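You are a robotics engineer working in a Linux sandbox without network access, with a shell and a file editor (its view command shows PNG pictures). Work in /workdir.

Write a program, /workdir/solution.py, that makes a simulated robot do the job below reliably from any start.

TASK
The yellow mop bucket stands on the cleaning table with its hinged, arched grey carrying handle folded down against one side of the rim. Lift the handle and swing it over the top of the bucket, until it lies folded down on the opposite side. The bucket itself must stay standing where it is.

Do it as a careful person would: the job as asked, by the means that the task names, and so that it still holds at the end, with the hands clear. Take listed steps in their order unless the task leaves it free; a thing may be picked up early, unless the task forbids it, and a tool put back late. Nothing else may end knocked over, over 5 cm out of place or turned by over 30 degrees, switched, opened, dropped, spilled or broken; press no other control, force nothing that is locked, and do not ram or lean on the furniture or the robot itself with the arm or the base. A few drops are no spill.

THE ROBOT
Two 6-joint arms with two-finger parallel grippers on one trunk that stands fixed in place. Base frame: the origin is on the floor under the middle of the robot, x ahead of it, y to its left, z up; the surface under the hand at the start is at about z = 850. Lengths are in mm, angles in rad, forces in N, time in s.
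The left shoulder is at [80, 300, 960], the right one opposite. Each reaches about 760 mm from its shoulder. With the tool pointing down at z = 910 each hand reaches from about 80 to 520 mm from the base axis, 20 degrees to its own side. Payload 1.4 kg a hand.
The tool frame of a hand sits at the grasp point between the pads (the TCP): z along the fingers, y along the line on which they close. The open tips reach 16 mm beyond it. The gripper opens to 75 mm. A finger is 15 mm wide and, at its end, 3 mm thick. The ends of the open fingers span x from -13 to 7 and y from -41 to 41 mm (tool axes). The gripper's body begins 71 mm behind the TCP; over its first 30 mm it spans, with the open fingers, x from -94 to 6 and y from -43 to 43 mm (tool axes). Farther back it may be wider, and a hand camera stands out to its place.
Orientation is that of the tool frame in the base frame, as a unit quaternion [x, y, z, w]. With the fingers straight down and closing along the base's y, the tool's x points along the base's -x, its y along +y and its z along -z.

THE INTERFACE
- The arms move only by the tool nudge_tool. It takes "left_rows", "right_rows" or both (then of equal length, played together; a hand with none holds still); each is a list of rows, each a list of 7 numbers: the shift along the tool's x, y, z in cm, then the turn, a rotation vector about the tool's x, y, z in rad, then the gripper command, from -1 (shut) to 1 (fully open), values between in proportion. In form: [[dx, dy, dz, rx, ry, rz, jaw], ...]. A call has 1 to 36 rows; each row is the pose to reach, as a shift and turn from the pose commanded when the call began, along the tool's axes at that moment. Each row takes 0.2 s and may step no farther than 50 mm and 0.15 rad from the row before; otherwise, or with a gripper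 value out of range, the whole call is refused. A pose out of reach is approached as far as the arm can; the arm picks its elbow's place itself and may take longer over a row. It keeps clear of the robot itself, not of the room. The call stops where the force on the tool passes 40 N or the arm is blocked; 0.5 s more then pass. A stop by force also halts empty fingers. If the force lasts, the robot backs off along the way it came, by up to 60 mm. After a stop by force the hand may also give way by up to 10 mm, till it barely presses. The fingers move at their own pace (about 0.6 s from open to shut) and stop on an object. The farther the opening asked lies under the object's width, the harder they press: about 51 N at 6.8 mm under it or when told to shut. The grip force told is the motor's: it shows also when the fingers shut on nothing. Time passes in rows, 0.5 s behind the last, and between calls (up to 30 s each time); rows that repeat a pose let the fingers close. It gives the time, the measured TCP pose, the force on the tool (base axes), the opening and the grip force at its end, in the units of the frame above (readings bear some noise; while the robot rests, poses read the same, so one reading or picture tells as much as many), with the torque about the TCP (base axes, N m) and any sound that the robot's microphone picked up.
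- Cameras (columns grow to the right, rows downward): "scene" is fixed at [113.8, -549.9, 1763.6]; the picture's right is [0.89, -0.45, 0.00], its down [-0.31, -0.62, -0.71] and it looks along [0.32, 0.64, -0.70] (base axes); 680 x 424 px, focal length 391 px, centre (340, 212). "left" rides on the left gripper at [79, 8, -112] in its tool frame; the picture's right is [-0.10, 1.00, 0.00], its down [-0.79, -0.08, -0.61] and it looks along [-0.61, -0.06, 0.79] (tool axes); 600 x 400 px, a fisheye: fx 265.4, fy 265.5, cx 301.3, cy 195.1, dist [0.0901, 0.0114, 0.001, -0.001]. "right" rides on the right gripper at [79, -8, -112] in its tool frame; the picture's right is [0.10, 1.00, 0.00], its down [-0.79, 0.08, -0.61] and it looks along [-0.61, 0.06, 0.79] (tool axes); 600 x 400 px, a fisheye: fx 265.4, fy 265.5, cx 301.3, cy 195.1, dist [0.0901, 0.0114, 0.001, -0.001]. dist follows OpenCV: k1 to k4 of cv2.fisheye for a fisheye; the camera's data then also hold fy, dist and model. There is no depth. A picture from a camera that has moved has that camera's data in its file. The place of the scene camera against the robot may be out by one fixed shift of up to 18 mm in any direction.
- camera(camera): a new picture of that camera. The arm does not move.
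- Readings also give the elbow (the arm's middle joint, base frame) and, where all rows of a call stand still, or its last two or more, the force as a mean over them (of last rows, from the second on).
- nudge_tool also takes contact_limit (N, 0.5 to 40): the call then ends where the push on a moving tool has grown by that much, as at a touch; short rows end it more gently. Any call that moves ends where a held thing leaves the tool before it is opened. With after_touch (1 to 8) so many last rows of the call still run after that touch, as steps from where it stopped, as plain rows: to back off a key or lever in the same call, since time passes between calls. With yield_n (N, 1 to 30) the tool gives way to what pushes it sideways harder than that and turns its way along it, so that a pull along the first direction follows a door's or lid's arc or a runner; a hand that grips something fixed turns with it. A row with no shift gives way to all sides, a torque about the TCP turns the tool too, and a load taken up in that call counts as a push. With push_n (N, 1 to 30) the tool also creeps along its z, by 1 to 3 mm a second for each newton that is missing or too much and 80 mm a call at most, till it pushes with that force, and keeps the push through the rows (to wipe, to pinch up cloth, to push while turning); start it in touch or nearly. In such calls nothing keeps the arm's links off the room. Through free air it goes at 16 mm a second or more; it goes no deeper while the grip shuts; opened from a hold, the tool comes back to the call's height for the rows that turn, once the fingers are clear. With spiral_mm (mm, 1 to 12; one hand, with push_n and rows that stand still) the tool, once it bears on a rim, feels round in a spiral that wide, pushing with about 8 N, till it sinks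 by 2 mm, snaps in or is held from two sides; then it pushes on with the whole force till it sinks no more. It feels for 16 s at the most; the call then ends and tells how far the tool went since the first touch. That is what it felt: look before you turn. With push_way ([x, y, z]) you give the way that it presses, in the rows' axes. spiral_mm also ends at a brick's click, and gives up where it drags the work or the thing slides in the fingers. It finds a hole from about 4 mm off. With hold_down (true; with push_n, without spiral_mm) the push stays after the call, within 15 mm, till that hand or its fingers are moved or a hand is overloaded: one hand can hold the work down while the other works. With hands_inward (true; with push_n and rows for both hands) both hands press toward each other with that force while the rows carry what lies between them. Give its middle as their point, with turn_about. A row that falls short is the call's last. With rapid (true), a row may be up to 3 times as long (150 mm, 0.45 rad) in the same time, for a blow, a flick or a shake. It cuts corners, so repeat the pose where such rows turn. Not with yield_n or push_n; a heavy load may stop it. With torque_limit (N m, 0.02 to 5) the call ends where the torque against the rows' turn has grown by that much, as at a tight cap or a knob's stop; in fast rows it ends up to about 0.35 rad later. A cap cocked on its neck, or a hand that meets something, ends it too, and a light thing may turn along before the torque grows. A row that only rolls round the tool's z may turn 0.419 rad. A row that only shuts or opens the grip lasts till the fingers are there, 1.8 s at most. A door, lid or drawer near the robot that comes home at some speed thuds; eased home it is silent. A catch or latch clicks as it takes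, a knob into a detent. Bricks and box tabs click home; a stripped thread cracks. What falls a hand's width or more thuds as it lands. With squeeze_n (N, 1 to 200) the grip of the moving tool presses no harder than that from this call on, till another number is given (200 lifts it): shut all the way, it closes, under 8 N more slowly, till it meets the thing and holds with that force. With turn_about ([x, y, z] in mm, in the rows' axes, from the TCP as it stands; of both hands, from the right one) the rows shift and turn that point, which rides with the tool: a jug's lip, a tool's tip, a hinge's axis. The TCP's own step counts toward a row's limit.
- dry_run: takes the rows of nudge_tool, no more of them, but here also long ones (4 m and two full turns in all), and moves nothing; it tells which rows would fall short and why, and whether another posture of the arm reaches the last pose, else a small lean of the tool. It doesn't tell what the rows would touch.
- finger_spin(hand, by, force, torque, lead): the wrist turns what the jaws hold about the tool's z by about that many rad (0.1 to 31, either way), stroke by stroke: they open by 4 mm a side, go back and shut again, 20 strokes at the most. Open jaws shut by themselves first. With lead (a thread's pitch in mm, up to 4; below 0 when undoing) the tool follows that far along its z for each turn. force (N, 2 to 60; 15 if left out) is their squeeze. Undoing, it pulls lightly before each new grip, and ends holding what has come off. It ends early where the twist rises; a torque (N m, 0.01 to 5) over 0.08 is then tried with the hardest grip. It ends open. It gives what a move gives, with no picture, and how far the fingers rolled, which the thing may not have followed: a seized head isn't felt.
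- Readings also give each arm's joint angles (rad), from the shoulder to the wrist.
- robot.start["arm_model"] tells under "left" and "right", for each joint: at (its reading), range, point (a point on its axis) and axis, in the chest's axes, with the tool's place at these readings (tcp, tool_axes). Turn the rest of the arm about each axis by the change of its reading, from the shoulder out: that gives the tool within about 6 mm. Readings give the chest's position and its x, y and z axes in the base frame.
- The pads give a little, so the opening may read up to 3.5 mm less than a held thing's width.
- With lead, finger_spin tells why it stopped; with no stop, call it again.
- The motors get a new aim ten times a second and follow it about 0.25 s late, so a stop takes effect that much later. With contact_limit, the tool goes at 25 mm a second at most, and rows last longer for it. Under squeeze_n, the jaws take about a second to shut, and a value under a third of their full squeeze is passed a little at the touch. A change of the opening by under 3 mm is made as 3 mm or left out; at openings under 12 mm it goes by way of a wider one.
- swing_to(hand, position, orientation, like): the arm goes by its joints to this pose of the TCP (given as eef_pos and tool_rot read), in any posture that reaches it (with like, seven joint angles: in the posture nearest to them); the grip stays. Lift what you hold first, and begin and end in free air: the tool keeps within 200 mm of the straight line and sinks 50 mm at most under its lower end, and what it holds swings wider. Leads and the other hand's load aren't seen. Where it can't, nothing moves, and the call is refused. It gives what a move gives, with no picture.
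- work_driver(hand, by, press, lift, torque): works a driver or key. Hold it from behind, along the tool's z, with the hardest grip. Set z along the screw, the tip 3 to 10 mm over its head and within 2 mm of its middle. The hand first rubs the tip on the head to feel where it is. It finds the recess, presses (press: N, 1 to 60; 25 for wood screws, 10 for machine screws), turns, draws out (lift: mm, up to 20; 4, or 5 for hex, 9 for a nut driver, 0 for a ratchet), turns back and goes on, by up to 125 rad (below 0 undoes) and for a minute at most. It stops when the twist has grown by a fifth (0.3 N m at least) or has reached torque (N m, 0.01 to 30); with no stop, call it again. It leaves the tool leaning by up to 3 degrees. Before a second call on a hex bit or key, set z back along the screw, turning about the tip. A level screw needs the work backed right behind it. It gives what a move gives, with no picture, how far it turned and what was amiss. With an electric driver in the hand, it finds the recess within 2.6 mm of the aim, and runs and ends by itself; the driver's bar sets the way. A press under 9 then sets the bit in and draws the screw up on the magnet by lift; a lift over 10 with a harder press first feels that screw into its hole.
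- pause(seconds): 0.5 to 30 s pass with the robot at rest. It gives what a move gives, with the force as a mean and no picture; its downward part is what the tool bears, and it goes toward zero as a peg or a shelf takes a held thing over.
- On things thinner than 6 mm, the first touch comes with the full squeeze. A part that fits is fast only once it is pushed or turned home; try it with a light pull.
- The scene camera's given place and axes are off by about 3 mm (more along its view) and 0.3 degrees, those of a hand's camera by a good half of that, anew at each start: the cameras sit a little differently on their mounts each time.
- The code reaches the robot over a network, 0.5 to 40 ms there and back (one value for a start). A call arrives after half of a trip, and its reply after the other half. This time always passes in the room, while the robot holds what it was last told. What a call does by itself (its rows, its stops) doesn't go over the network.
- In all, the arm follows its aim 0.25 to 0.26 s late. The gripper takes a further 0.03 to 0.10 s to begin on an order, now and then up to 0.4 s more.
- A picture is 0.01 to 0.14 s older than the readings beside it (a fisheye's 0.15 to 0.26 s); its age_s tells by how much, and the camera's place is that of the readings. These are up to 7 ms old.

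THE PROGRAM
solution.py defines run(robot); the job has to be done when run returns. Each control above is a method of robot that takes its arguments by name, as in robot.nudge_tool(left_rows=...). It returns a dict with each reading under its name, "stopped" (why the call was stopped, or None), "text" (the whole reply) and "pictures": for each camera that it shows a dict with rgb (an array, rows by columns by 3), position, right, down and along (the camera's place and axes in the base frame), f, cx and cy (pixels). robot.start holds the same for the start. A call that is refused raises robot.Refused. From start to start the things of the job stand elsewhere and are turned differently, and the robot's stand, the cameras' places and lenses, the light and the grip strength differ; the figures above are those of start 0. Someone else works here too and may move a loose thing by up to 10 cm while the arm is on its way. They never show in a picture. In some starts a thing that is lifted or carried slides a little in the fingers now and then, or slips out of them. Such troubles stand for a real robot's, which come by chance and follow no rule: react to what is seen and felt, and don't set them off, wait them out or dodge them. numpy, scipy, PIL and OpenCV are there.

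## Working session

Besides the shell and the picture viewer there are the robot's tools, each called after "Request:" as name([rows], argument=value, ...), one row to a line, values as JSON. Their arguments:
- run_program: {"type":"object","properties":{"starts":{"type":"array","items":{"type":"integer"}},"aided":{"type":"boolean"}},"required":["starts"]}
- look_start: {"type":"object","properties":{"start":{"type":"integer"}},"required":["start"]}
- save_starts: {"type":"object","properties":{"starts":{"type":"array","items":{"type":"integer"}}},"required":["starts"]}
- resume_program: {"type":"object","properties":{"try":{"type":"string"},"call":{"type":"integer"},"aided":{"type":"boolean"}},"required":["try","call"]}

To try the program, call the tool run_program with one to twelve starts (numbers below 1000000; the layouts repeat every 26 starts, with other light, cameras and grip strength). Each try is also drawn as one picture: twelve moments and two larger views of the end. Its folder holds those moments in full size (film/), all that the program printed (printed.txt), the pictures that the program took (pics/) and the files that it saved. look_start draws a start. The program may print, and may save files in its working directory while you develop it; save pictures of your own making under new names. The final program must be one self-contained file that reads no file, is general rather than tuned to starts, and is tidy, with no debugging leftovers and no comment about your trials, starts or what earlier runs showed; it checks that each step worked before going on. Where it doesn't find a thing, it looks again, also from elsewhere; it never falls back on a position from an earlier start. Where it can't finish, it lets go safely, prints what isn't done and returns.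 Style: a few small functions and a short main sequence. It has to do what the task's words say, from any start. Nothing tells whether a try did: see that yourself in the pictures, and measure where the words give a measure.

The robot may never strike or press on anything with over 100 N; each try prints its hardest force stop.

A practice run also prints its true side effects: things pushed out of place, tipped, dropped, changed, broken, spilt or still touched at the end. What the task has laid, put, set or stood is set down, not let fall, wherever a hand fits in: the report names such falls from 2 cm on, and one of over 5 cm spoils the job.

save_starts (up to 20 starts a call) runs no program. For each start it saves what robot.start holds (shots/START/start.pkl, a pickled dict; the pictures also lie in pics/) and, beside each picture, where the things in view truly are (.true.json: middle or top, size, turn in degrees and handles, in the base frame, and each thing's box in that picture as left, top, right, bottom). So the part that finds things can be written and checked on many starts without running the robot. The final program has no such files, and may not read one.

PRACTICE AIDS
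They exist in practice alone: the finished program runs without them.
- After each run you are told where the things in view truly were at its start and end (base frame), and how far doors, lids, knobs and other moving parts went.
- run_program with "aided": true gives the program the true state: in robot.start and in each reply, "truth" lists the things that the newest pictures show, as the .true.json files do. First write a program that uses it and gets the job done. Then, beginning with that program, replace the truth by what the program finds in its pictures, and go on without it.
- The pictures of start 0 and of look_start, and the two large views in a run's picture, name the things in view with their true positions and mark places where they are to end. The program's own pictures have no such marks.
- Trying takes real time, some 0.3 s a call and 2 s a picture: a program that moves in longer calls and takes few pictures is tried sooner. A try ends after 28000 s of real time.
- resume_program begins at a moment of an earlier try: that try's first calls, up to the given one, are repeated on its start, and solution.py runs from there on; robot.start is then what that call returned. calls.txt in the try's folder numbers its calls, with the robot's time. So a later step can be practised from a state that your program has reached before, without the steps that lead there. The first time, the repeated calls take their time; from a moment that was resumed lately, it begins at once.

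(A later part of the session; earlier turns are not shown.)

View /tmp/z.png

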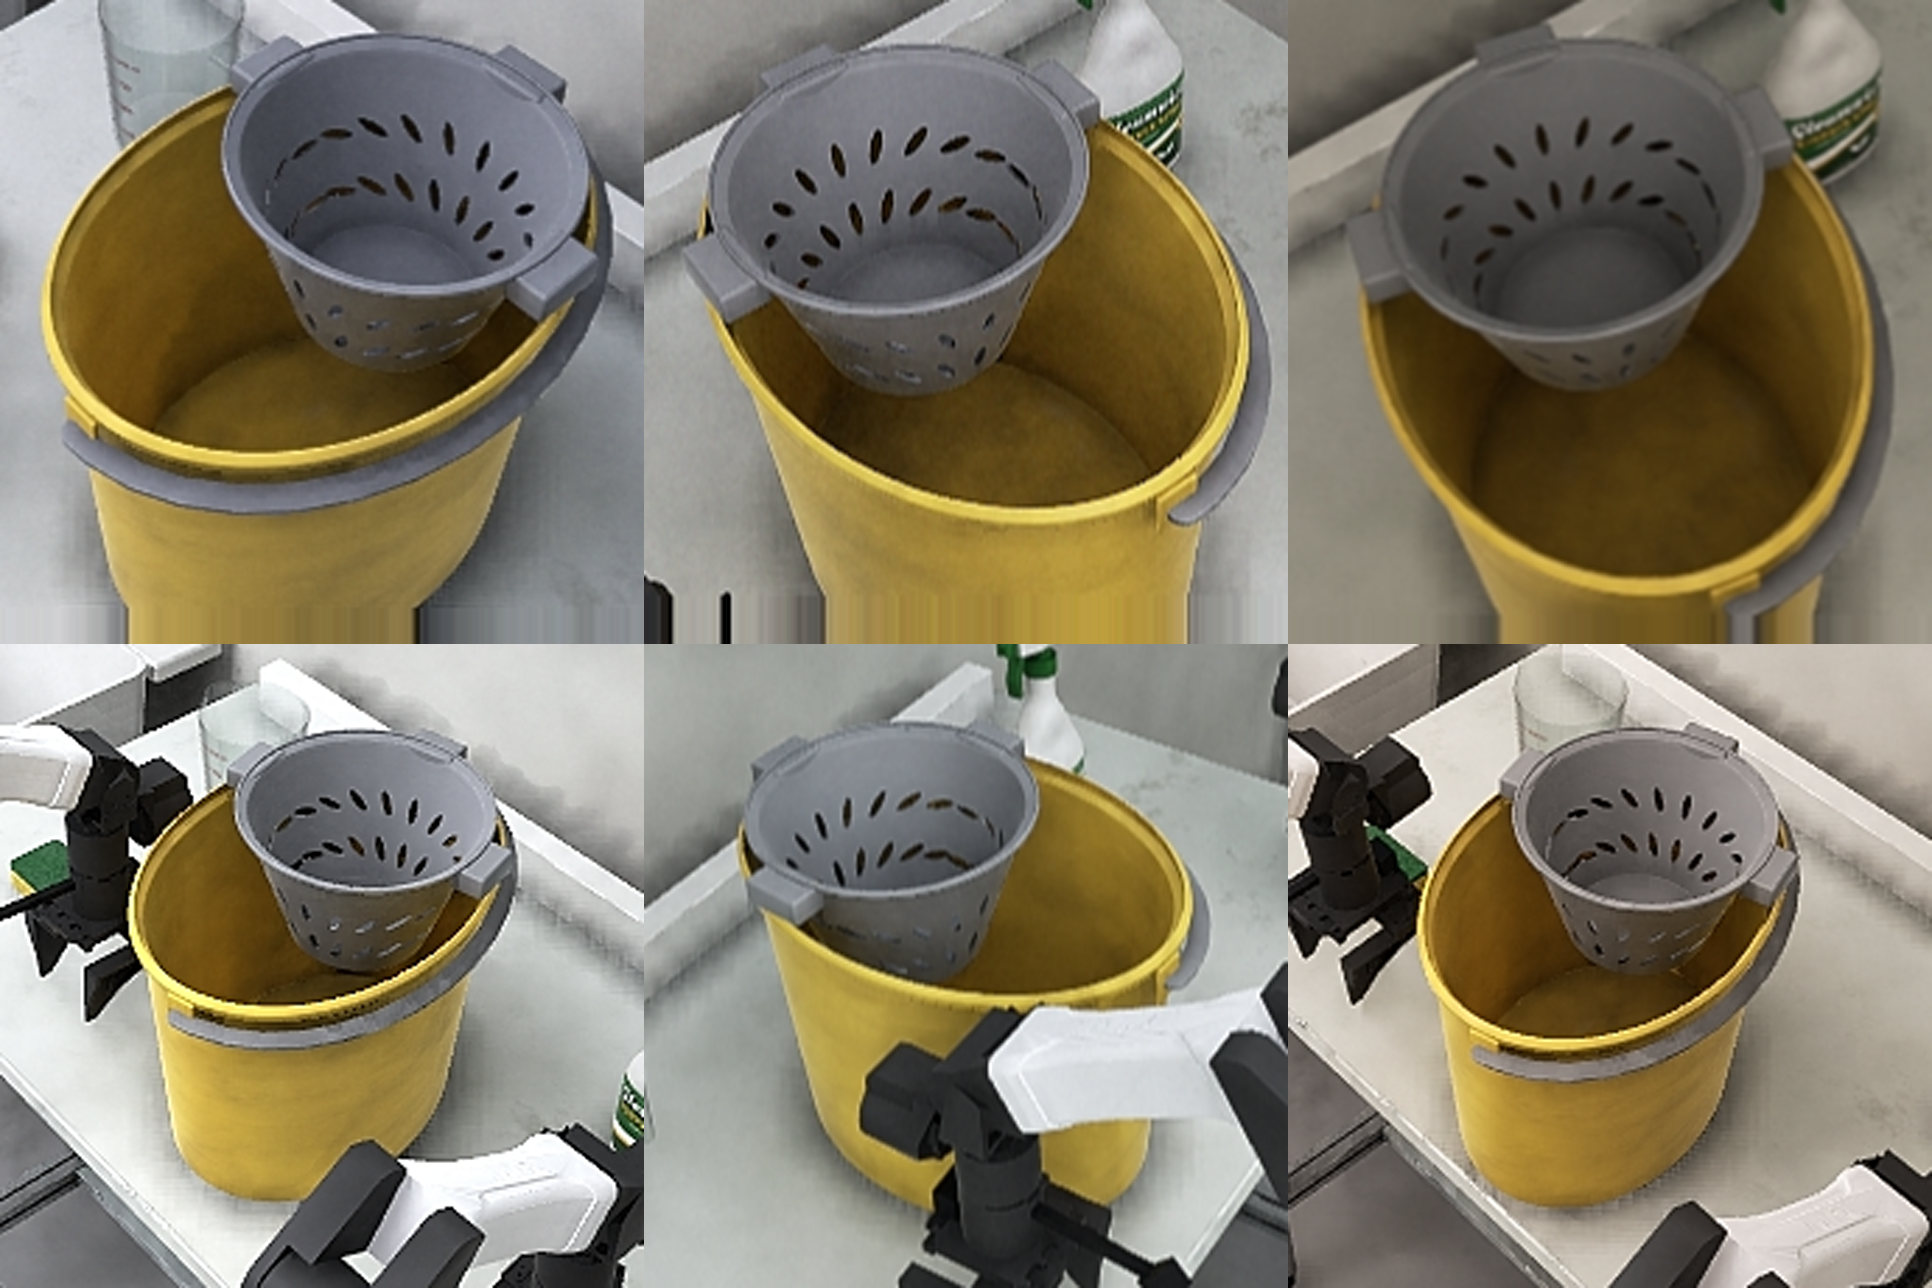

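```bash
mkdir -p /workdir/dev; cd /workdir/dev; cat > kin.py <<'E'
import pickle, json, numpy as np
from scipy.spatial.transform import Rotation as Rot
from scipy.optimize import least_squares
def load(i):
    s=pickle.load(open(f'/workdir/shots/{i}/start.pkl','rb'))
    t={x['name']:x for x in json.load(open(f'/workdir/shots/{i}/pics/000_scene.true.json'))['things']}
    return s,t
def rot(ax,a):
    x,y,z=ax;K=np.array([[0,-z,y],[z,0,-x],[-y,x,0]])
    return np.eye(3)+np.sin(a)*K+(1-np.cos(a))*K@K
class Arm:
    def __init__(s,start,hand):
        m=start['arm_model'][hand]; s.idx=[0,1,3,4,5,6]
        c=np.array(start['chest position'])
        s.at=np.array(m['at'])[s.idx]; s.ax=np.array(m['axis'])[s.idx]; s.ax/=np.linalg.norm(s.ax,axis=1)[:,None]
        s.pt=np.array(m['point'])[s.idx]+c; s.rng=np.array(m['range'])[s.idx]
        s.p0=np.array(m['tcp'])+c; s.R0=Rot.from_matrix(np.array(m['tool_axes']).T).as_matrix()
    def fk(s,q,full=False):
        R=np.eye(3);t=np.zeros(3);P=[];A=[]
        for a,p,d in zip(s.ax,s.pt,q-s.at):
            P.append(R@p+t);A.append(R@a)
            r=rot(a,d); t=t+R@(p-r@p); R=R@r
        if full: return R@s.p0+t,R@s.R0,np.array(P),np.array(A)
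        return R@s.p0+t,R@s.R0
    def ik(s,p,R,q0=None,n=60):
        q=(s.at if q0 is None else q0).copy()
        for _ in range(n):
            pp,RR,P,A=s.fk(q,True)
            e=np.r_[p-pp,200*Rot.from_matrix(R@RR.T).as_rotvec()]
            if np.linalg.norm(e)<.05: break
            J=np.vstack([np.cross(A,pp-P).T,200*A.T])
            dq=np.linalg.solve(J.T@J+25*np.eye(6),J.T@e)
            dq*=min(1,.3/np.abs(dq).max())
            q=np.clip(q+dq,s.rng[:,0],s.rng[:,1])
        return q,np.linalg.norm(e)
    def margin(s,q): return np.minimum(q-s.rng[:,0],s.rng[:,1]-q)
def tool(head,pitch,roll):
    """heading from +x to +y, pitch down, roll about tool z (0: camera on top), degrees"""
    h,p,r=np.radians([head,pitch,roll])
    z=np.array([np.cos(h)*np.cos(p),np.sin(h)*np.cos(p),-np.sin(p)])
    y=np.array([-np.sin(h),np.cos(h),0])*-1
    x=np.cross(y,z)
    R=np.c_[x,y,z]
    return R@rot([0,0,1],r)
if __name__=='__main__':
    np.set_printoptions(precision=2,suppress=True,linewidth=150)
    s,t=load(0)
    print(tool(0,0,0)); print(tool(0,90,0))
    for h in ['left','right']:
        a=Arm(s,h); print(a.R0)
        q=a.at.copy(); q[3]-=np.pi/2; print(a.fk(q))
E
python3 kin.py
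```

```text
[[ 0.  0.  1.]
 [ 0. -1.  0.]
 [ 1.  0.  0.]]
[[ 1.  0.  0.]
 [ 0. -1.  0.]
 [ 0.  0. -1.]]
[[-1.    0.01 -0.01]
 [ 0.01  1.   -0.01]
 [ 0.01 -0.01 -1.  ]]
(array([ 680.99,  296.06, 1081.6 ]), array([[-0.01,  0.01,  1.  ],
       [ 0.  ,  1.  , -0.01],
       [-1.  ,  0.  , -0.01]]))
[[-1.    0.   -0.  ]
 [ 0.    1.    0.01]
 [ 0.    0.01 -1.  ]]
(array([ 681.5 , -302.55, 1080.29]), array([[-0.  , -0.  ,  1.  ],
       [-0.01,  1.  ,  0.  ],
       [-1.  , -0.01, -0.  ]]))
```

```bash
cd /workdir/dev; sed -i 's/y=np.array(\[-np.sin(h),np.cos(h),0\])\*-1/y=np.array([-np.sin(h),np.cos(h),0])/; s/0: camera on top/0: camera underneath/' kin.py
cat > reach.py <<'E'
from kin import *
np.set_printoptions(precision=2,suppress=True,linewidth=170)
S=[load(i) for i in range(26)]
def bframe(t):
    ax=np.array(t['mop bucket handle']['axis']); yaw=np.arctan2(ax[1],ax[0])
    return np.array(t['mop bucket handle']['pivot']),rot([0,0,1],yaw)
def hp(phi,th,A=186,B=143):
    phi,th=np.radians([phi,th]); return np.array([-A*np.cos(phi),-B*np.sin(phi)*np.sin(th),B*np.sin(phi)*np.cos(th)])
if __name__=='__main__':
  for phi in [35,50,65,90]:
    for al in [20,35,50,65]:
        out=[]
        for th in [93,60,30,15,0,-15,-30]:
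            bad=0
            for s,t in S:
                c,Rb=bframe(t); a=Arm(s,'right')
                R=Rb@rot([1,0,0],np.radians(th))@tool(0,al,0)
                q,e=a.ik(c+Rb@hp(phi,th),R,np.array([.5,.4,1.5,0,1.57,0]))
                bad+= e>1
            out.append(int(bad))
        o2=[]
        for th in [30,15,0,-15,-30,-60,-93]:
            bad=0
            for s,t in S:
                c,Rb=bframe(t); a=Arm(s,'left')
                R=Rb@rot([1,0,0],np.radians(th))@tool(0,al,0)
                q,e=a.ik(c+Rb@hp(phi,th),R,np.array([.5,.4,1.5,0,1.57,0]))
                bad+= e>1
            o2.append(int(bad))
        print(phi,al,out,o2,flush=True)
E
time python3 reach.py
```

```text
35 20 [0, 0, 1, 4, 9, 15, 17] [9, 5, 3, 1, 0, 0, 0]
35 35 [0, 0, 1, 8, 19, 21, 23] [17, 14, 8, 2, 0, 0, 0]
35 50 [0, 0, 6, 20, 26, 26, 26] [25, 25, 20, 8, 0, 0, 0]
35 65 [1, 1, 22, 26, 26, 26, 26] [26, 26, 26, 26, 11, 1, 5]
50 20 [0, 0, 1, 7, 16, 19, 19] [10, 8, 4, 1, 0, 0, 0]
50 35 [0, 0, 3, 18, 23, 26, 26] [19, 18, 13, 5, 0, 0, 0]
50 50 [0, 0, 16, 26, 26, 26, 26] [26, 26, 26, 21, 5, 0, 0]
50 65 [1, 1, 26, 26, 26, 26, 26] [26, 26, 26, 26, 19, 3, 7]
65 20 [0, 0, 1, 11, 18, 21, 23] [14, 12, 7, 2, 0, 0, 0]
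65 35 [0, 0, 11, 24, 26, 26, 26] [25, 24, 22, 10, 2, 0, 0]
65 50 [0, 1, 25, 26, 26, 26, 26] [26, 26, 26, 26, 15, 1, 0]
65 65 [1, 5, 26, 26, 26, 26, 26] [26, 26, 26, 26, 26, 7, 7]
90 20 [0, 0, 13, 24, 26, 26, 26] [23, 22, 16, 8, 2, 0, 0]
90 35 [0, 1, 25, 26, 26, 26, 26] [26, 26, 26, 24, 15, 0, 0]
90 50 [0, 5, 26, 26, 26, 26, 26] [26, 26, 26, 26, 25, 4, 0]
90 65 [1, 16, 26, 26, 26, 26, 26] [26, 26, 26, 26, 26, 14, 6]
real	0m34.081s
user	0m34.134s
sys	0m0.112s
```

```bash
cd /workdir/dev; cat > explib.py <<'E'
import numpy as np, pickle
from scipy.spatial.transform import Rotation as Rot, Slerp
np.set_printoptions(precision=1,suppress=True,linewidth=170)
def rot(ax,a): return Rot.from_rotvec(np.array(ax,float)*a).as_matrix()
def tool(head,pitch,roll):
    h,p,r=np.radians([head,pitch,roll])
    z=np.array([np.cos(h)*np.cos(p),np.sin(h)*np.cos(p),-np.sin(p)])
    y=np.array([-np.sin(h),np.cos(h),0])
    return np.c_[np.cross(y,z),y,z]@rot([0,0,1],r)
def hp(phi,th,A=186,B=143):
    phi,th=np.radians([phi,th]); return np.array([-A*np.cos(phi),-B*np.sin(phi)*np.sin(th),B*np.sin(phi)*np.cos(th)])
class X:
    def __init__(s,robot):
        s.r=robot; s.last=robot.start; s.log=[robot.start]; s.jaw={h:robot.start[h+'_grip_width']/37.5-1 for h in('left','right')}; s.tr={}; s.note(robot.start)
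    def note(s,r):
        for t in r.get('truth',[]) or []: s.tr[t['name']]=t
    def pose(s,h): return np.array(s.last[h+'_eef_pos']),Rot.from_quat(s.last[h+'_tool_rot']).as_matrix()
    def frame(s):
        t=s.tr['mop bucket handle']; ax=t['axis']
        return np.array(t['pivot']),rot([0,0,1],np.arctan2(ax[1],ax[0]))
    def go(s,h,way,mm=30,rad=.1,jaw=None,hold=0,**kw):
        p0,R0=s.pose(h); rows=[]; p,R=p0,R0
        if jaw is not None: s.jaw[h]=jaw/37.5-1
        j=float(np.clip(s.jaw[h],-1,1))
        for p1,R1 in way:
            p1=np.array(p1,float); rv=Rot.from_matrix(R.T@R1).as_rotvec()
            n=int(max(1,np.ceil(np.linalg.norm(p1-p)/mm),np.ceil(np.linalg.norm(rv)/rad)))
            for k in range(1,n+1):
                rows.append((p+(p1-p)*k/n,R@Rot.from_rotvec(rv*k/n).as_matrix()))
            p,R=p1,R1
        rows+=[rows[-1]]*hold
        while rows:
            ch,rows=rows[:36],rows[36:]
            rr=[[*(R0.T@(a-p0)/10),*Rot.from_matrix(R0.T@b).as_rotvec(),j] for a,b in ch]
            r=s.r.nudge_tool(**{h+'_rows':[[float(v) for v in x] for x in rr]},**kw); p0,R0=ch[-1]
            s.last=r; s.log.append(r); s.note(r)
            if r['stopped']: break
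        pm,Rm=s.pose(h)
        print(len(s.log)-1,h,'t',r['clock'],'err',pm-p,np.degrees(Rot.from_matrix(Rm@R.T).as_rotvec()),'F',r[h+'_wrist_force'],'w',r[h+'_grip_width'],'q',r[h+'_joint angles'],r['stopped'],list(r.get('pictures',{})),s.tr.get('mop bucket handle',{}).get('now'))
        return r
    def cam(s,c):
        r=s.r.camera(camera=c); s.log.append(r); s.note(r); t=s.tr.get('mop bucket handle',{}); print('cam',c,t.get('now'),t.get('pivot'),t.get('axis')); return r
    def save(s): pickle.dump(s.log,open('log.pkl','wb'))
E
cat > e1.py <<'E'
def run(robot):
    x=X(robot); c,Rb=x.frame()
    p,R=x.pose('right')
    r=x.go('right',[((330,-330,980),R)])
    print(r['text']); print(r.keys())
    x.go('right',[((330,-300,1200),tool(30,30,0))])
    x.go('right',[((330,-260,1250),tool(70,20,90))]); r=x.cam('right'); print(r['text'],r.keys())
    x.go('right',[((330,-260,1250),tool(10,20,-90))]); x.cam('right')
    x.go('right',[((380,-200,1150),tool(10,10,-90))]); x.cam('right')
    x.go('right',[((440,-180,1090),tool(30,0,-90))]); x.cam('right')
    x.go('right',[((380,-200,1150),tool(50,10,0))])
    x.go('right',[((380,-150,1150),tool(70,10,90))]); x.cam('right')
    x.go('right',[((400,-120,1090),tool(60,0,90))]); x.cam('right'); x.cam('scene')
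    x.save()
E
cat > chk.py <<'E'
from kin import *
np.set_printoptions(precision=2,suppress=True,linewidth=170)
s,t=load(0);a=Arm(s,'right');q=None
for p,R in [((330,-330,980),tool(0,90,0)),((330,-300,1200),tool(30,30,0)),((330,-260,1250),tool(70,20,90)),((330,-260,1250),tool(10,20,-90)),((380,-200,1150),tool(10,10,-90)),((440,-180,1090),tool(30,0,-90)),((380,-200,1150),tool(50,10,0)),((380,-150,1150),tool(70,10,90)),((400,-120,1090),tool(60,0,90))]:
    q,e=a.ik(np.array(p),R,q,200);print(q,round(e,1),R[:,0],a.fk(q,True)[2][2:4].round().tolist())
E
python3 chk.py
```

```text
[-0.1   0.16  1.65  1.33  1.57 -0.1 ] 0.0 [-1.  0. -0.] [[123.0, -306.0, 1220.0], [374.0, -330.0, 1220.0]]
[-0.36 -0.36  1.46  1.2   0.84 -0.54] 0.0 [-0.43 -0.25 -0.87] [[-7.0, -275.0, 1207.0], [173.0, -342.0, 1371.0]]
[-0.44  0.38  0.45  1.52  0.34 -0.18] 254.7 [-0.94  0.34 -0.  ] [[165.0, -350.0, 1206.0], [291.0, -410.0, 1416.0]]
[ 0.29  2.06  0.03  1.54  1.68 -1.2 ] 770.9 [ 0.17 -0.98 -0.  ] [[303.0, -229.0, 836.0], [535.0, -160.0, 766.0]]
[ 0.66  2.06  0.03  1.54  2.15 -1.25] 653.7 [ 0.17 -0.98 -0.  ] [[259.0, -144.0, 836.0], [450.0, 5.0, 766.0]]
[ 0.37  2.06  0.03  1.54  1.46 -1.87] 680.9 [ 0.5  -0.87 -0.  ] [[296.0, -208.0, 836.0], [522.0, -121.0, 766.0]]
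[-0.17  2.06  0.03  1.54  0.35 -0.57] 590.3 [-0.11 -0.13 -0.98] [[310.0, -342.0, 836.0], [549.0, -382.0, 766.0]]
[-0.11  2.06  0.03  1.54  0.08 -0.27] 471.2 [-0.94  0.34 -0.  ] [[312.0, -327.0, 836.0], [553.0, -353.0, 766.0]]
[-0.06  2.06  0.03  1.54  0.03 -2.06] 563.6 [-0.87  0.5  -0.  ] [[313.0, -316.0, 836.0], [554.0, -332.0, 766.0]]
```

```bash
cd /workdir/dev; cat >> kin.py <<'E'

def aik(hand,p,R):
    """analytic IK with nominal dimensions. returns q(6), margins(6) (reach margin in rad of elbow), points"""
    sg=1 if hand=='left' else -1
    x,y,z=R.T
    W=p-166*z-44.7*x
    d=W-np.array([60,300*sg,0]); h=np.arctan2(d[1],d[0])
    e=np.array([np.cos(h),np.sin(h),0]); n=np.array([-np.sin(h),np.cos(h),0])
    yaw=np.arcsin(np.clip(z@n,-1,1)); pit=np.arctan2(-z[2],z@e)
    dd=e*np.cos(pit)-np.array([0,0,np.sin(pit)])
    J4=W-74.2*dd; S=np.array([60,300*sg,960])+20*e
    r,zz=(J4-S)@e,(J4-S)[2]; L1,L2=264,252.2; D=np.hypot(r,zz)
    c=(D*D-L1*L1-L2*L2)/(2*L1*L2)
    if c>1: return None,np.array([-(D-L1-L2)/100]*6),None
    bend=np.arccos(max(c,-1)); up=np.arctan2(zz,r)+np.arctan2(L2*np.sin(bend),L1+L2*np.cos(bend))
    q2=np.pi/2-up; q3=bend+(1.62368-1.3834); fore=up-bend; q4=pit+fore+(1.05924-(np.pi/2+0.0058-0.277))
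    x0=np.cross(n,dd)  # tool x at zero roll
    roll=np.arctan2(x@np.cross(z,x0),x@x0)
    q=np.array([-sg*h,q2,q3,q4,np.pi/2+sg*yaw,-sg*roll])
    lo=np.array([-2.58,-1.536,.035,-1.536,.035,-2.059]);hi=np.array([3.02,2.059,3.054,1.536,3.107,2.059])
    m=np.minimum(q-lo,hi-q); m[2]=min(bend,hi[2]-q3)
    E=S+L1*(e*np.cos(up)+np.array([0,0,np.sin(up)]))
    return q,m,np.array([S,E,J4,W])
E
cat > chk.py <<'E'
from kin import *
np.set_printoptions(precision=2,suppress=True,linewidth=170)
s,t=load(0)
for h in ['left','right']:
  a=Arm(s,h)
  for k in range(4):
    q=np.array([.3,.4,1.5,0.2,1.57,0])+np.random.uniform(-.7,.7,6); p,R=a.fk(q); print(q-aik(h,p,R)[0])
for p,R in [((330,-330,980),tool(0,90,0)),((330,-300,1200),tool(30,30,0)),((330,-260,1250),tool(70,20,90)),((330,-260,1250),tool(10,20,-90)),((380,-200,1150),tool(10,10,-90)),((440,-180,1090),tool(30,0,-90)),((380,-200,1150),tool(50,10,0)),((380,-150,1150),tool(70,10,90)),((400,-120,1090),tool(60,0,90))]:
    q,m,P=aik('right',np.array(p),R);print(q,m.min().round(2),R[:,0])
E
python3 chk.py | tail -17
```

```text
[ 0. -0.  0. -0.  0.  0.]
[ 0. -0.  0. -0.  0.  0.]
[ 0.   -0.    0.01 -0.    0.   -0.  ]
[ 0. -0.  0. -0.  0.  0.]
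[ 0. -0.  0. -0.  0.  0.]
[ 0.   -0.    0.01 -0.    0.    0.  ]
[-0. -0.  0. -0.  0. -0.]
[-0.   -0.    0.01 -0.   -0.    0.  ]
[-0.1   0.17  1.64  1.33  1.57 -0.1 ] 0.21 [-1.  0. -0.]
[-0.35 -0.35  1.46  1.2   0.84 -0.54] 0.34 [-0.43 -0.25 -0.87]
[-0.44  0.4   0.64  2.35  0.36 -0.26] -0.81 [-0.94  0.34 -0.  ]
[ 0.48 -0.65  1.76  0.83  1.86 -1.46] 0.6 [ 0.17 -0.98 -0.  ]
[ 0.65 -0.62  2.36  0.03  2.04 -1.48] 0.58 [ 0.17 -0.98 -0.  ]
[ 0.34 -0.35  2.65 -0.73  1.39 -1.57] 0.41 [ 0.5  -0.87 -0.  ]
[-0.09 -0.46  2.08  0.25  0.63 -0.24] 0.6 [-0.11 -0.13 -0.98]
[-0.06 -0.11  1.94  0.3   0.33  1.04] 0.3 [-0.94  0.34 -0.  ]
[ 0.05 -0.05  2.42 -0.8   0.57  1.57] 0.49 [-0.87  0.5  -0.  ]
```

```bash
cd /workdir/dev; cat > e1.py <<'E'
def run(robot):
    x=X(robot); c,Rb=x.frame()
    p,R=x.pose('right')
    r=x.go('right',[((330,-330,980),R)])
    print(r['text']); print(r.keys())
    x.go('right',[((350,-280,1200),tool(20,30,0))])
    x.go('right',[((330,-230,1250),tool(10,20,-90))]); r=x.cam('right'); print(r['text'],r.keys())
    x.go('right',[((380,-200,1150),tool(10,10,-90))]); x.cam('right')
    x.go('right',[((440,-150,1090),tool(30,0,-90))]); x.cam('right')
    x.go('right',[((380,-200,1150),tool(40,10,0))])
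    x.go('right',[((380,-100,1200),tool(60,10,90))]); x.cam('right')
    x.go('right',[((380,-70,1090),tool(50,0,90))]); x.cam('right'); x.cam('scene')
    x.save()
E
cat explib.py e1.py > ../solution.py
```

```text
(no output)
```

Request:
run_program(starts=[0], aided=true)

```text
start 0: the program ran to its end; ended at 20 s after 14 calls; force stops 0; side effects: none; picture: runs/003_start0/film.png
truly, at the start (base frame, mm): mop bucket handle middle [513.0, -37.0, 1091.0], turned to 93.0 degrees (shut 93.0, open -93.0); sponge middle [490.0, 450.0, 866.0]; mop bucket middle [532.0, 54.0, 995.0], turned -12.0 degrees; spray bottle middle [690.0, -200.0, 985.0], turned -90.0 degrees; water jug middle [730.0, 400.0, 922.0], turned -90.0 degrees; spray bottle trigger middle [690.0, -163.0, 1075.0], turned to -0.0 degrees (shut 0.0, open 20.0)
truly, at the end (base frame, mm): mop bucket handle middle [513.0, -37.0, 1091.0], turned to 93.0 degrees (shut 93.0, open -93.0); sponge middle [490.0, 450.0, 866.0]; mop bucket middle [532.0, 54.0, 995.0], turned -12.0 degrees; spray bottle trigger middle [690.0, -163.0, 1075.0], turned to -0.0 degrees (shut 0.0, open 20.0); water jug middle [730.0, 400.0, 922.0], turned -90.0 degrees; spray bottle middle [690.0, -200.0, 985.0], turned -90.0 degrees
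truly, parts that move: mop bucket handle turns from 93 (shut) to -93 (open) degrees: 93 at the start, 93 to 93 on the way, 93 at the end; spray bottle trigger turns from 0 (shut) to 20 (open) degrees: -0 at the start, -0 to -0 on the way, -0 at the end

left_ft_torque: [-0.02, 0.02, 0.0]
left_grip_width: 75.0
left_grasp_force: 0.1
left_joint angles: [0.005, 0.464, 0.0, 1.623, 1.059, 1.564, -0.003]
left_elbow: [197.9, 298.8, 1195.9]
right_eef_pos: [328.2, -329.6, 975.2]
right_tool_rot: [0.001, 1.0, 0.004, -0.008]
right_wrist_force: [-0.8, 1.4, -2.4]
right_ft_torque: [0.0, -0.07, -0.08]
right_grip_width: 75.0
right_grasp_force: 0.1
right_joint angles: [-0.098, 0.173, 0.0, 1.658, 1.326, 1.564, -0.096]
right_elbow: [124.9, -306.0, 1220.1]
right joints allow a turn about the tool's z of: [2.269, -1.92]
chest position: [0.1, 0.0, 960.0]
chest axes: [[1.0, 0.0, 0.0], [0.0, 1.0, 0.0], [0.0, 0.0, 1.0]]
dict_keys(['stopped', 'text', 'clock', 'left_eef_pos', 'left_tool_rot', 'left_wrist_force', 'left_ft_torque', 'left_grip_width', 'left_grasp_force', 'left_joint angles', 'left_elbow', 'right_eef_pos', 'right_tool_rot', 'right_wrist_force', 'right_ft_torque', 'right_grip_width', 'right_grasp_force', 'right_joint angles', 'right_elbow', "right joints allow a turn about the tool's z of", 'chest position', 'chest axes', 'truth', 'pictures'])
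2 right t 4.5 err [-4.4 -2.   1.1] [-0.3  0.1 -0.4] F [-1.9, 0.6, -5.7] w 75.0 q [-0.131, -0.405, 0.0, 1.525, 1.028, 1.168, -0.257] None [] 93.0
3 right t 8.2 err [1.7 1.1 4.1] [ 0.3 -0.7  0.7] F [-0.6, 1.1, 3.7] w 75.0 q [0.661, -0.593, 0.0, 1.731, 0.806, 2.016, -1.4] None [] 93.0
cam right 93.0 [532.0, 54.0, 1096.0] [0.98, -0.21, 0.0]
taken dict_keys(['stopped', 'text', 'taken', 'truth', 'pictures'])
5 right t 9.7 err [-1.2  0.2  4.1] [ 0.2 -0.5  0. ] F [-1.5, 1.7, 4.7] w 75.0 q [0.656, -0.63, 0.0, 2.356, 0.03, 2.044, -1.485] None [] 93.0
cam right 93.0 [532.0, 54.0, 1096.0] [0.98, -0.21, 0.0]
7 right t 11.1 err [ 1.9 -1.1 -1.4] [-0.  -0.  -0.5] F [-0.8, -0.1, 2.2] w 75.0 q [0.454, -0.281, 0.0, 2.611, -0.759, 1.508, -1.571] None [] 93.0
cam right 93.0 [532.0, 54.0, 1096.0] [0.98, -0.21, 0.0]
9 right t 15.0 err [-0.1  0.6 -4.7] [-0.6  0.1  0.1] F [-3.1, 3.0, -4.9] w 75.0 q [0.003, -0.552, 0.0, 2.159, 0.197, 0.887, -0.157] None [] 93.0
10 right t 18.7 err [ 0.8 -2.3  5.7] [ 0.2 -0.5 -0.5] F [1.3, -0.4, 0.5] w 75.0 q [0.124, -0.243, 0.0, 1.906, 0.176, 0.675, 1.353] None [] 93.0
cam right 93.0 [532.0, 54.0, 1096.0] [0.98, -0.21, 0.0]
12 right t 20.3 err [-2.2  1.2 -0.3] [0.1 0.4 0.6] F [0.2, -0.4, 2.6] w 75.0 q [0.295, -0.206, 0.0, 2.548, -0.766, 0.983, 1.573] None [] 93.0
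cam right 93.0 [532.0, 54.0, 1096.0] [0.98, -0.21, 0.0]
cam scene 93.0 [532.0, 54.0, 1096.0] [0.98, -0.21, 0.0]
```

```bash
cd /workdir; ls -R runs/003_start0; cat > dev/mont.py <<'E'
import sys,cv2,numpy as np
out,cols,*fs=sys.argv[1:]; cols=int(cols)
ims=[]
for f in fs:
    im=cv2.imread(f); im=cv2.copyMakeBorder(im,0,max(0,424-im.shape[0]),0,max(0,680-im.shape[1]),0) if any('scene' in g for g in fs) else im
    cv2.putText(im,f.split('/')[-1][:-4],(5,18),0,.6,(0,0,255),2); ims.append(im)
while len(ims)%cols: ims.append(np.zeros_like(ims[0]))
cv2.imwrite(out,np.vstack([np.hstack(ims[i:i+cols]) for i in range(0,len(ims),cols)]))
E
python3 dev/mont.py /tmp/m.png 3 $(ls runs/003_start0/pics/*.png | grep -v 000_)
```

```text
runs/003_start0:
calls.txt
film
film.png
log.pkl
pics
printed.txt
solution.py

runs/003_start0/film:
00_0s.png
01_0s.png
02_8s.png
03_8s.png
04_15s.png
05_15s.png
06_20s.png
07_20s.png
08_20s.png
09_20s.png
10_20s.png
11_20s.png

runs/003_start0/pics:
000_left.json
000_left.png
000_right.json
000_right.png
000_scene.json
000_scene.png
005_right.json
005_right.png
007_right.json
007_right.png
009_right.json
009_right.png
013_right.json
013_right.png
016_right.json
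016_right.png
017_scene.json
017_scene.png
```

View /tmp/m.png

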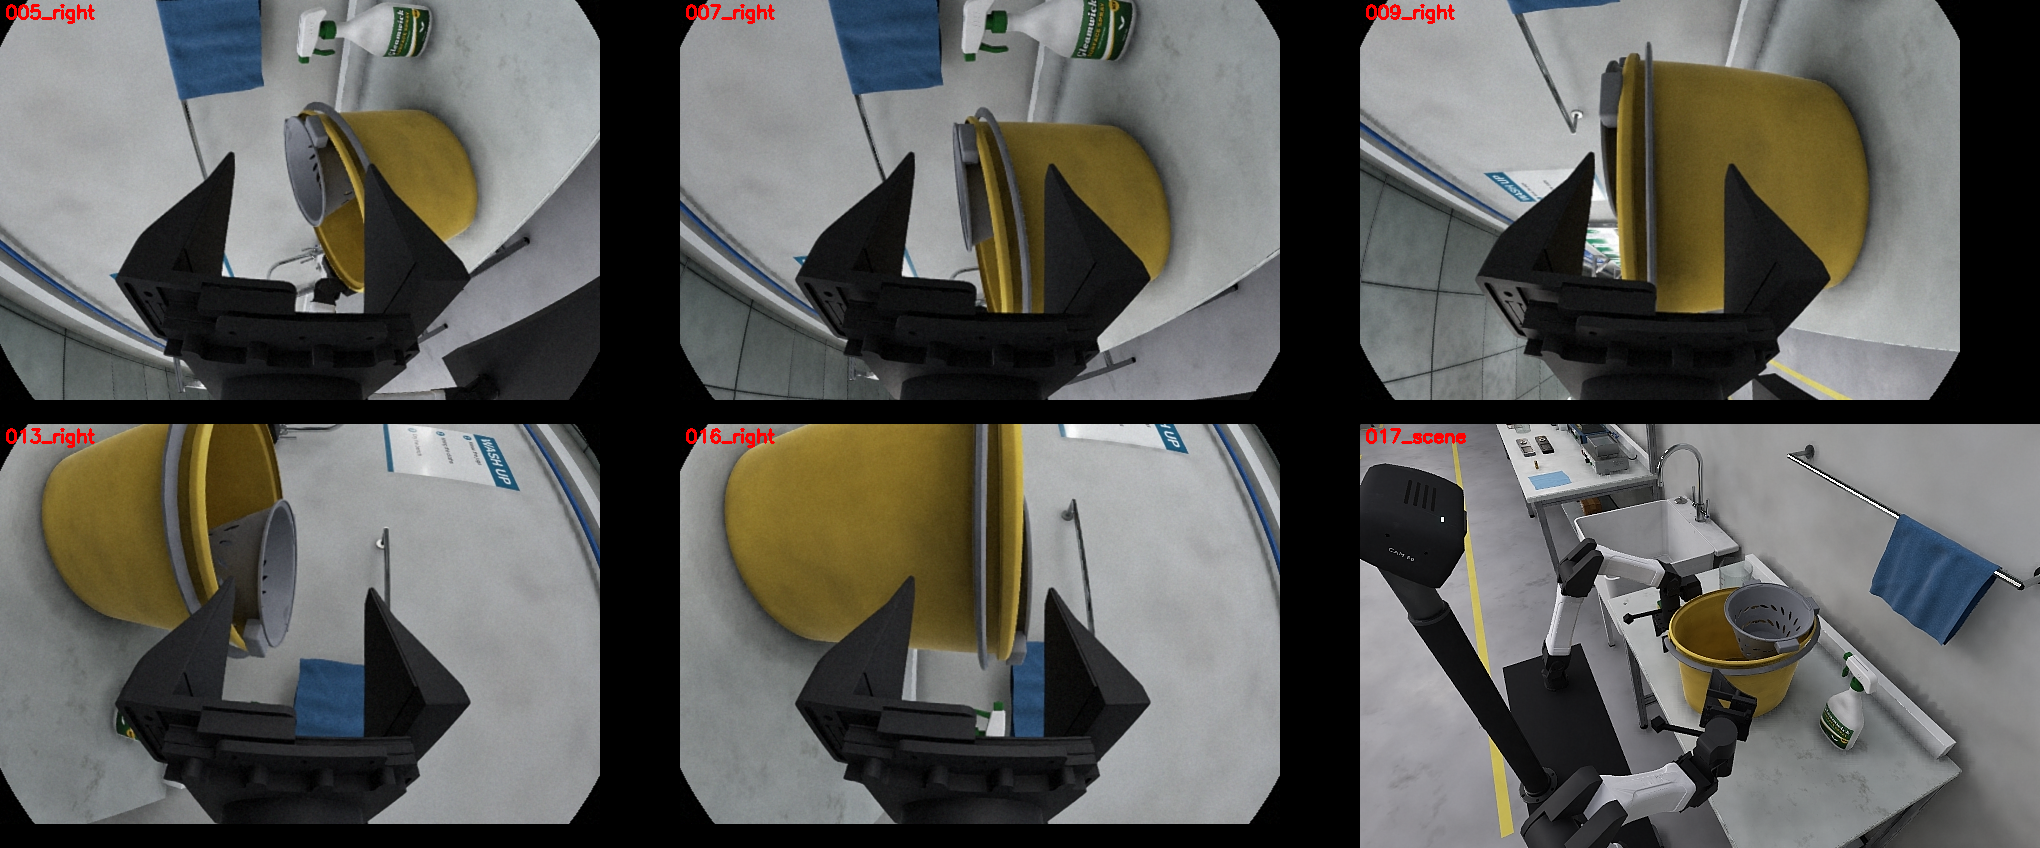

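```bash
cd /workdir; cat > dev/zoom.py <<'E'
import sys,cv2,numpy as np
out,sc,*specs=sys.argv[1:]; ims=[]
for s in specs:
    f,b=s.split(':'); x0,y0,x1,y1=map(int,b.split(','))
    im=cv2.imread(f)[y0:y1,x0:x1]; im=(255*(im/255.)**.75).astype(np.uint8)
    ims.append(cv2.resize(im,None,fx=float(sc),fy=float(sc),interpolation=cv2.INTER_CUBIC))
H=max(i.shape[0] for i in ims)
cv2.imwrite(out,np.hstack([cv2.copyMakeBorder(i,0,H-i.shape[0],0,4,0) for i in ims]))
E
P=runs/003_start0/pics; python3 dev/zoom.py /tmp/z.png 3.3 $P/005_right.png:270,80,400,320 $P/009_right.png:225,30,330,320 $P/013_right.png:140,0,310,260 $P/016_right.png:270,0,370,270
```

```text
(no output)
```

View /tmp/z.png

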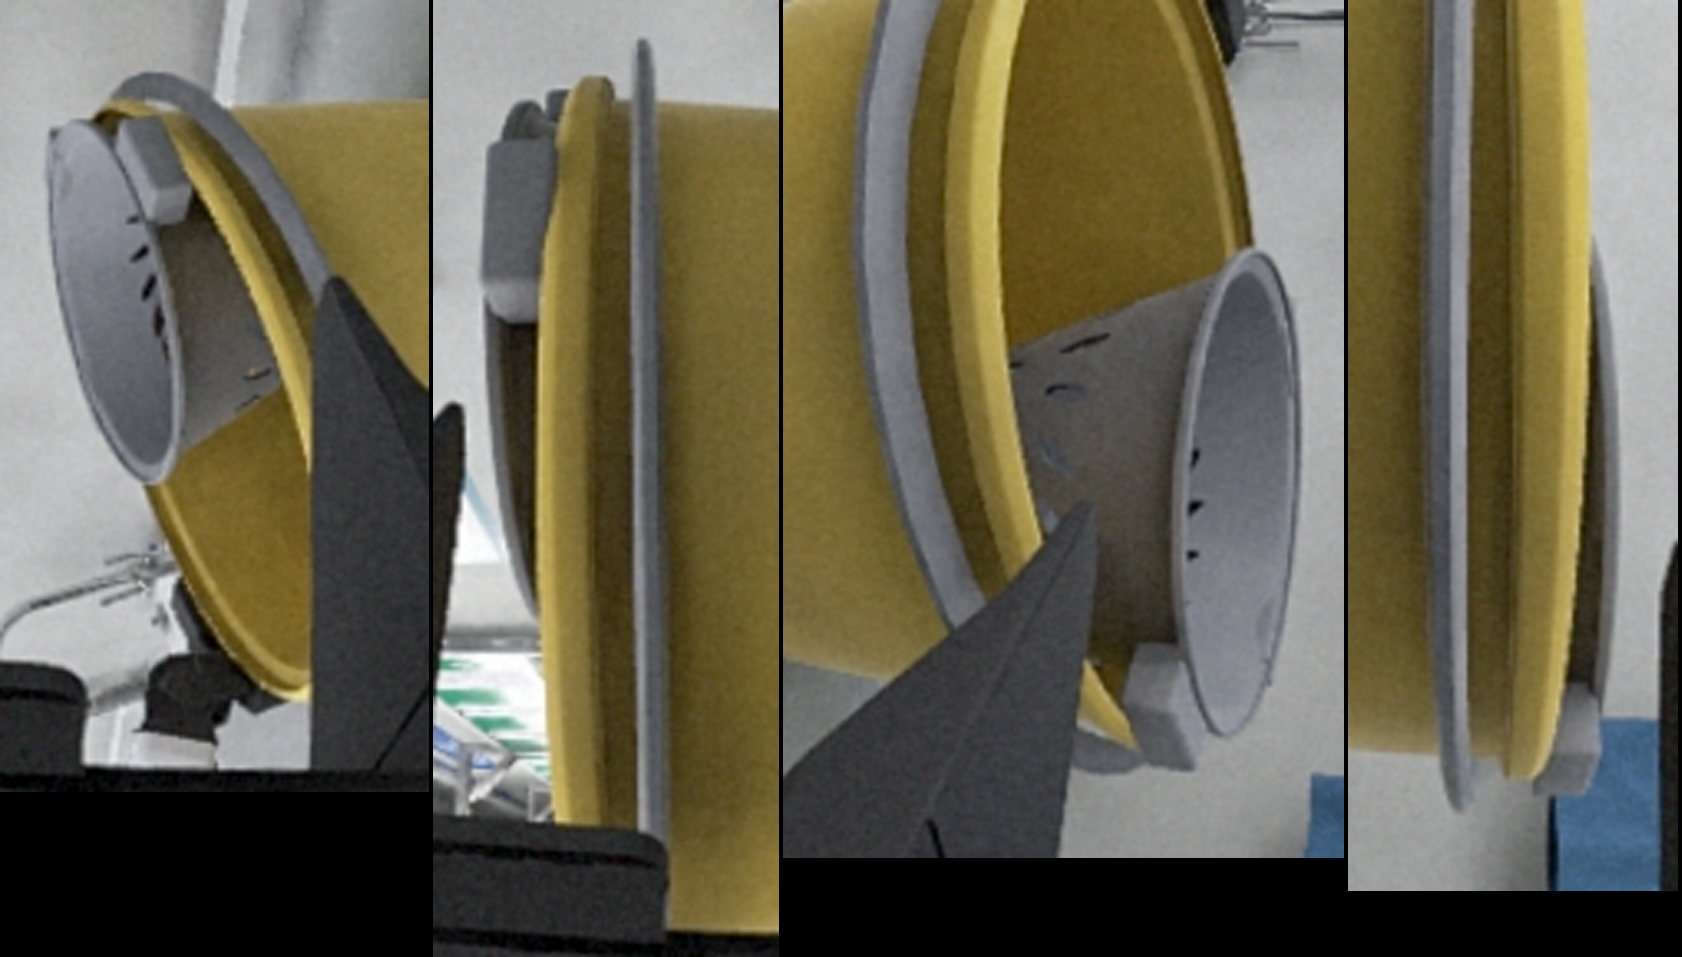

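```bash
cd /workdir/dev; cat > rect.py <<'E'
from kin import *
import cv2
def proj(c,P):
    d=P-c['position']; x,y,z=d@c['right'],d@c['down'],d@c['along']
    return np.stack([c['cx']+c['f']*x/z,c['cy']+c['f']*y/z],-1)
ims=[]
for i,z in [(8,1115),(14,1115),(21,1115),(8,1140),(21,1140),(8,1092)]:
    s,t=load(i); c=s['pictures']['scene']; h=t['mop bucket handle']; ax=h['axis']; Rb=rot([0,0,1],np.arctan2(ax[1],ax[0]))
    u,v=np.meshgrid(np.arange(-220,220,1/1.5),np.arange(180,-180,-1/1.5))
    P=np.stack([u,v,0*u+z-1096],-1)@Rb.T+h['pivot']; m=proj(c,P).astype(np.float32)
    im=cv2.remap(c['rgb'][:,:,::-1],m[...,0],m[...,1],cv2.INTER_CUBIC)
    cv2.ellipse(im,(330,270),(int(180*1.5),int(135*1.5)),0,0,360,(0,0,255),1)
    for k in range(-200,201,50):
        for l in range(-150,151,50): cv2.circle(im,(int(330+k*1.5),int(270+l*1.5)),1,(255,0,0),-1)
    ims.append(im)
cv2.imwrite('/tmp/z.png',np.vstack([np.hstack(ims[:3]),np.hstack(ims[3:])]))
E
python3 rect.py
```

```text
(no output)
```

View /tmp/z.png

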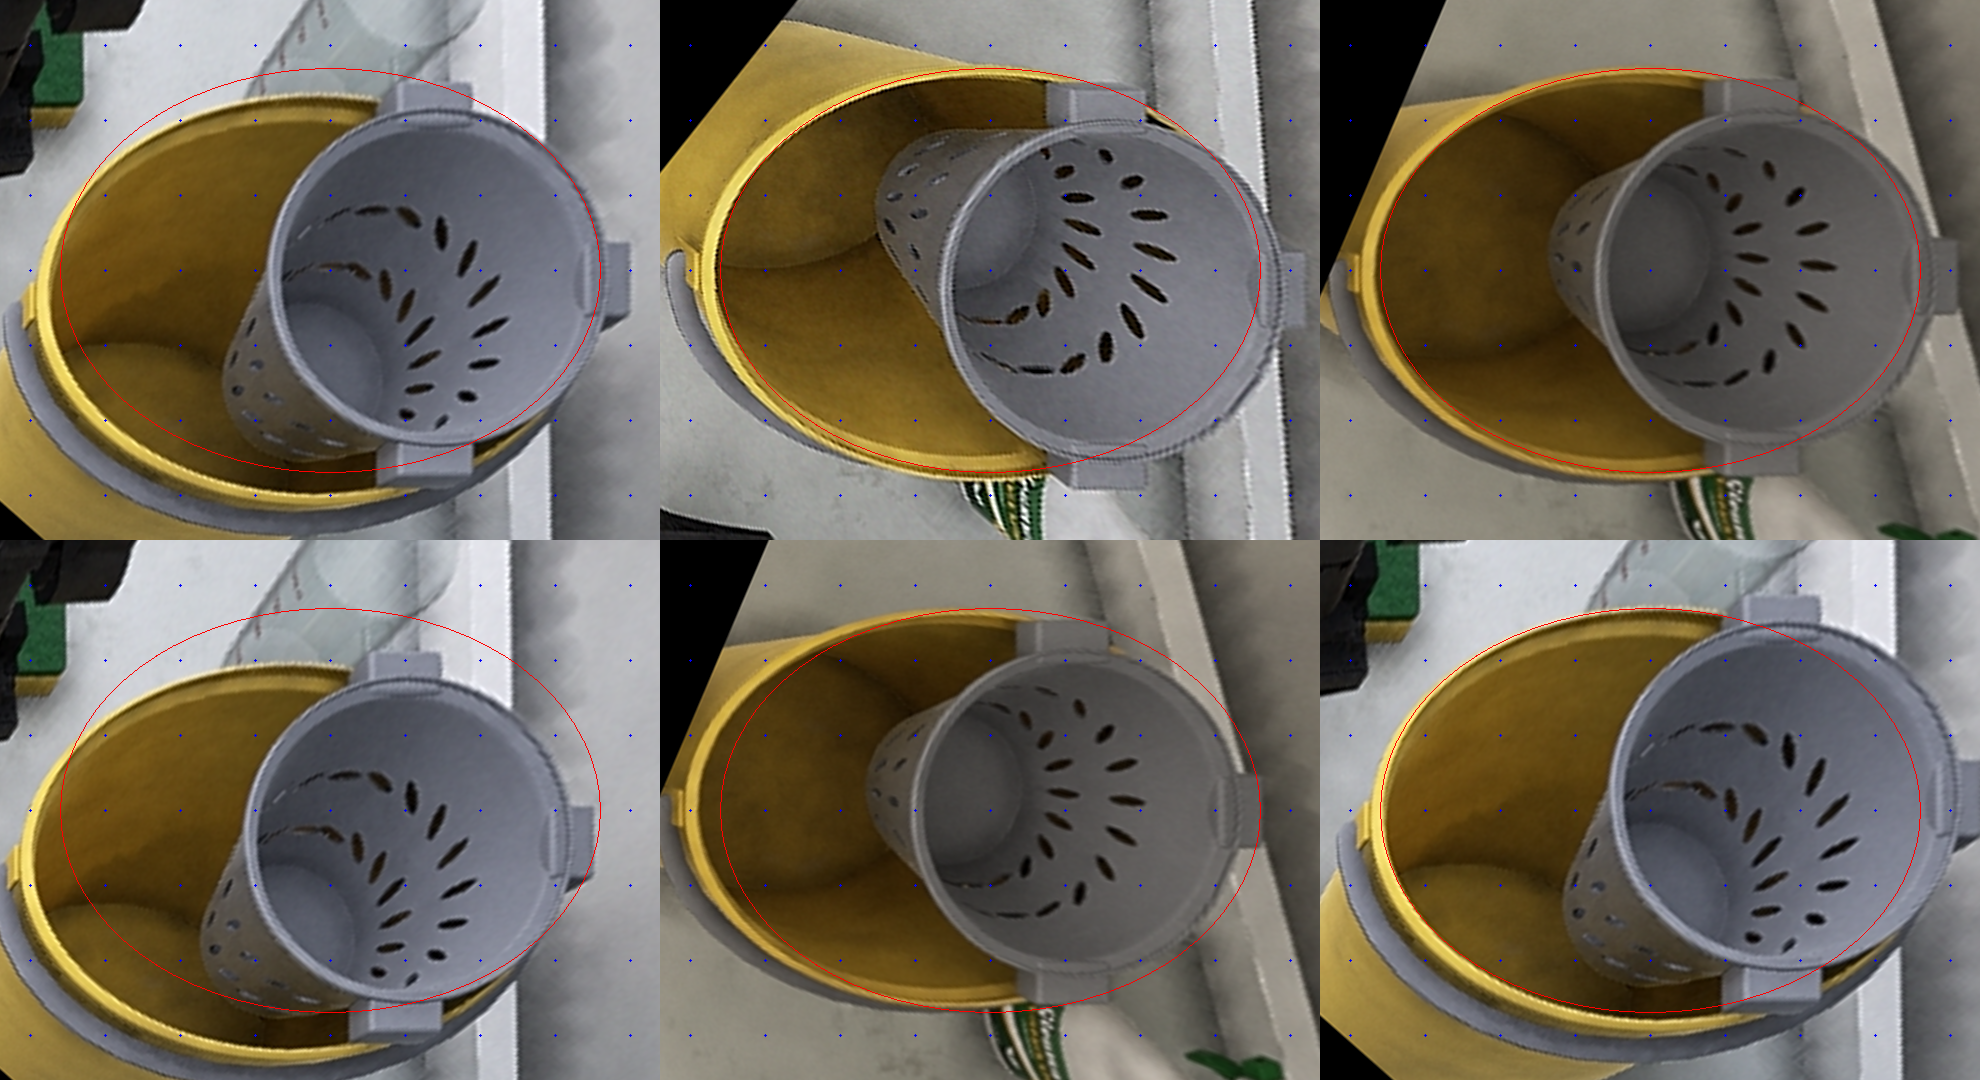

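```bash
cd /workdir/dev; cat > e2.py <<'E'
def run(robot):
    x=X(robot); c,Rb=x.frame()
    def P(th,phi=55,al=55,out=0,off=0):
        Rh=Rb@rot([1,0,0],np.radians(th)); R=Rh@tool(0,al,0)
        return c+Rb@hp(phi,th,204,143)-out*R[:,2]+off*Rh[:,1],R
    p,R=x.pose('right')
    x.go('right',[((330,-330,980),R),((350,-280,1150),tool(20,30,0))])
    x.go('right',[P(90,out=60,off=15)]);x.go('right',[P(90,out=60,off=15)]); x.cam('right')
    x.go('right',[P(90,out=3,off=15)],mm=10);x.go('right',[P(90,out=3,off=15)]); x.cam('right'); x.cam('scene')
    for th in (80,70,60,50):
        x.go('right',[P(th+5,off=20,out=3),P(th,off=20,out=3)],mm=5,hold=2); x.cam('right')
    x.cam('scene')
    x.go('right',[P(th,off=20,out=3) for th in (55,60,65,70)],mm=5,hold=2); x.cam('right');x.cam('scene')
    x.save()
E
cat explib.py e2.py > ../solution.py
```

```text
(no output)
```

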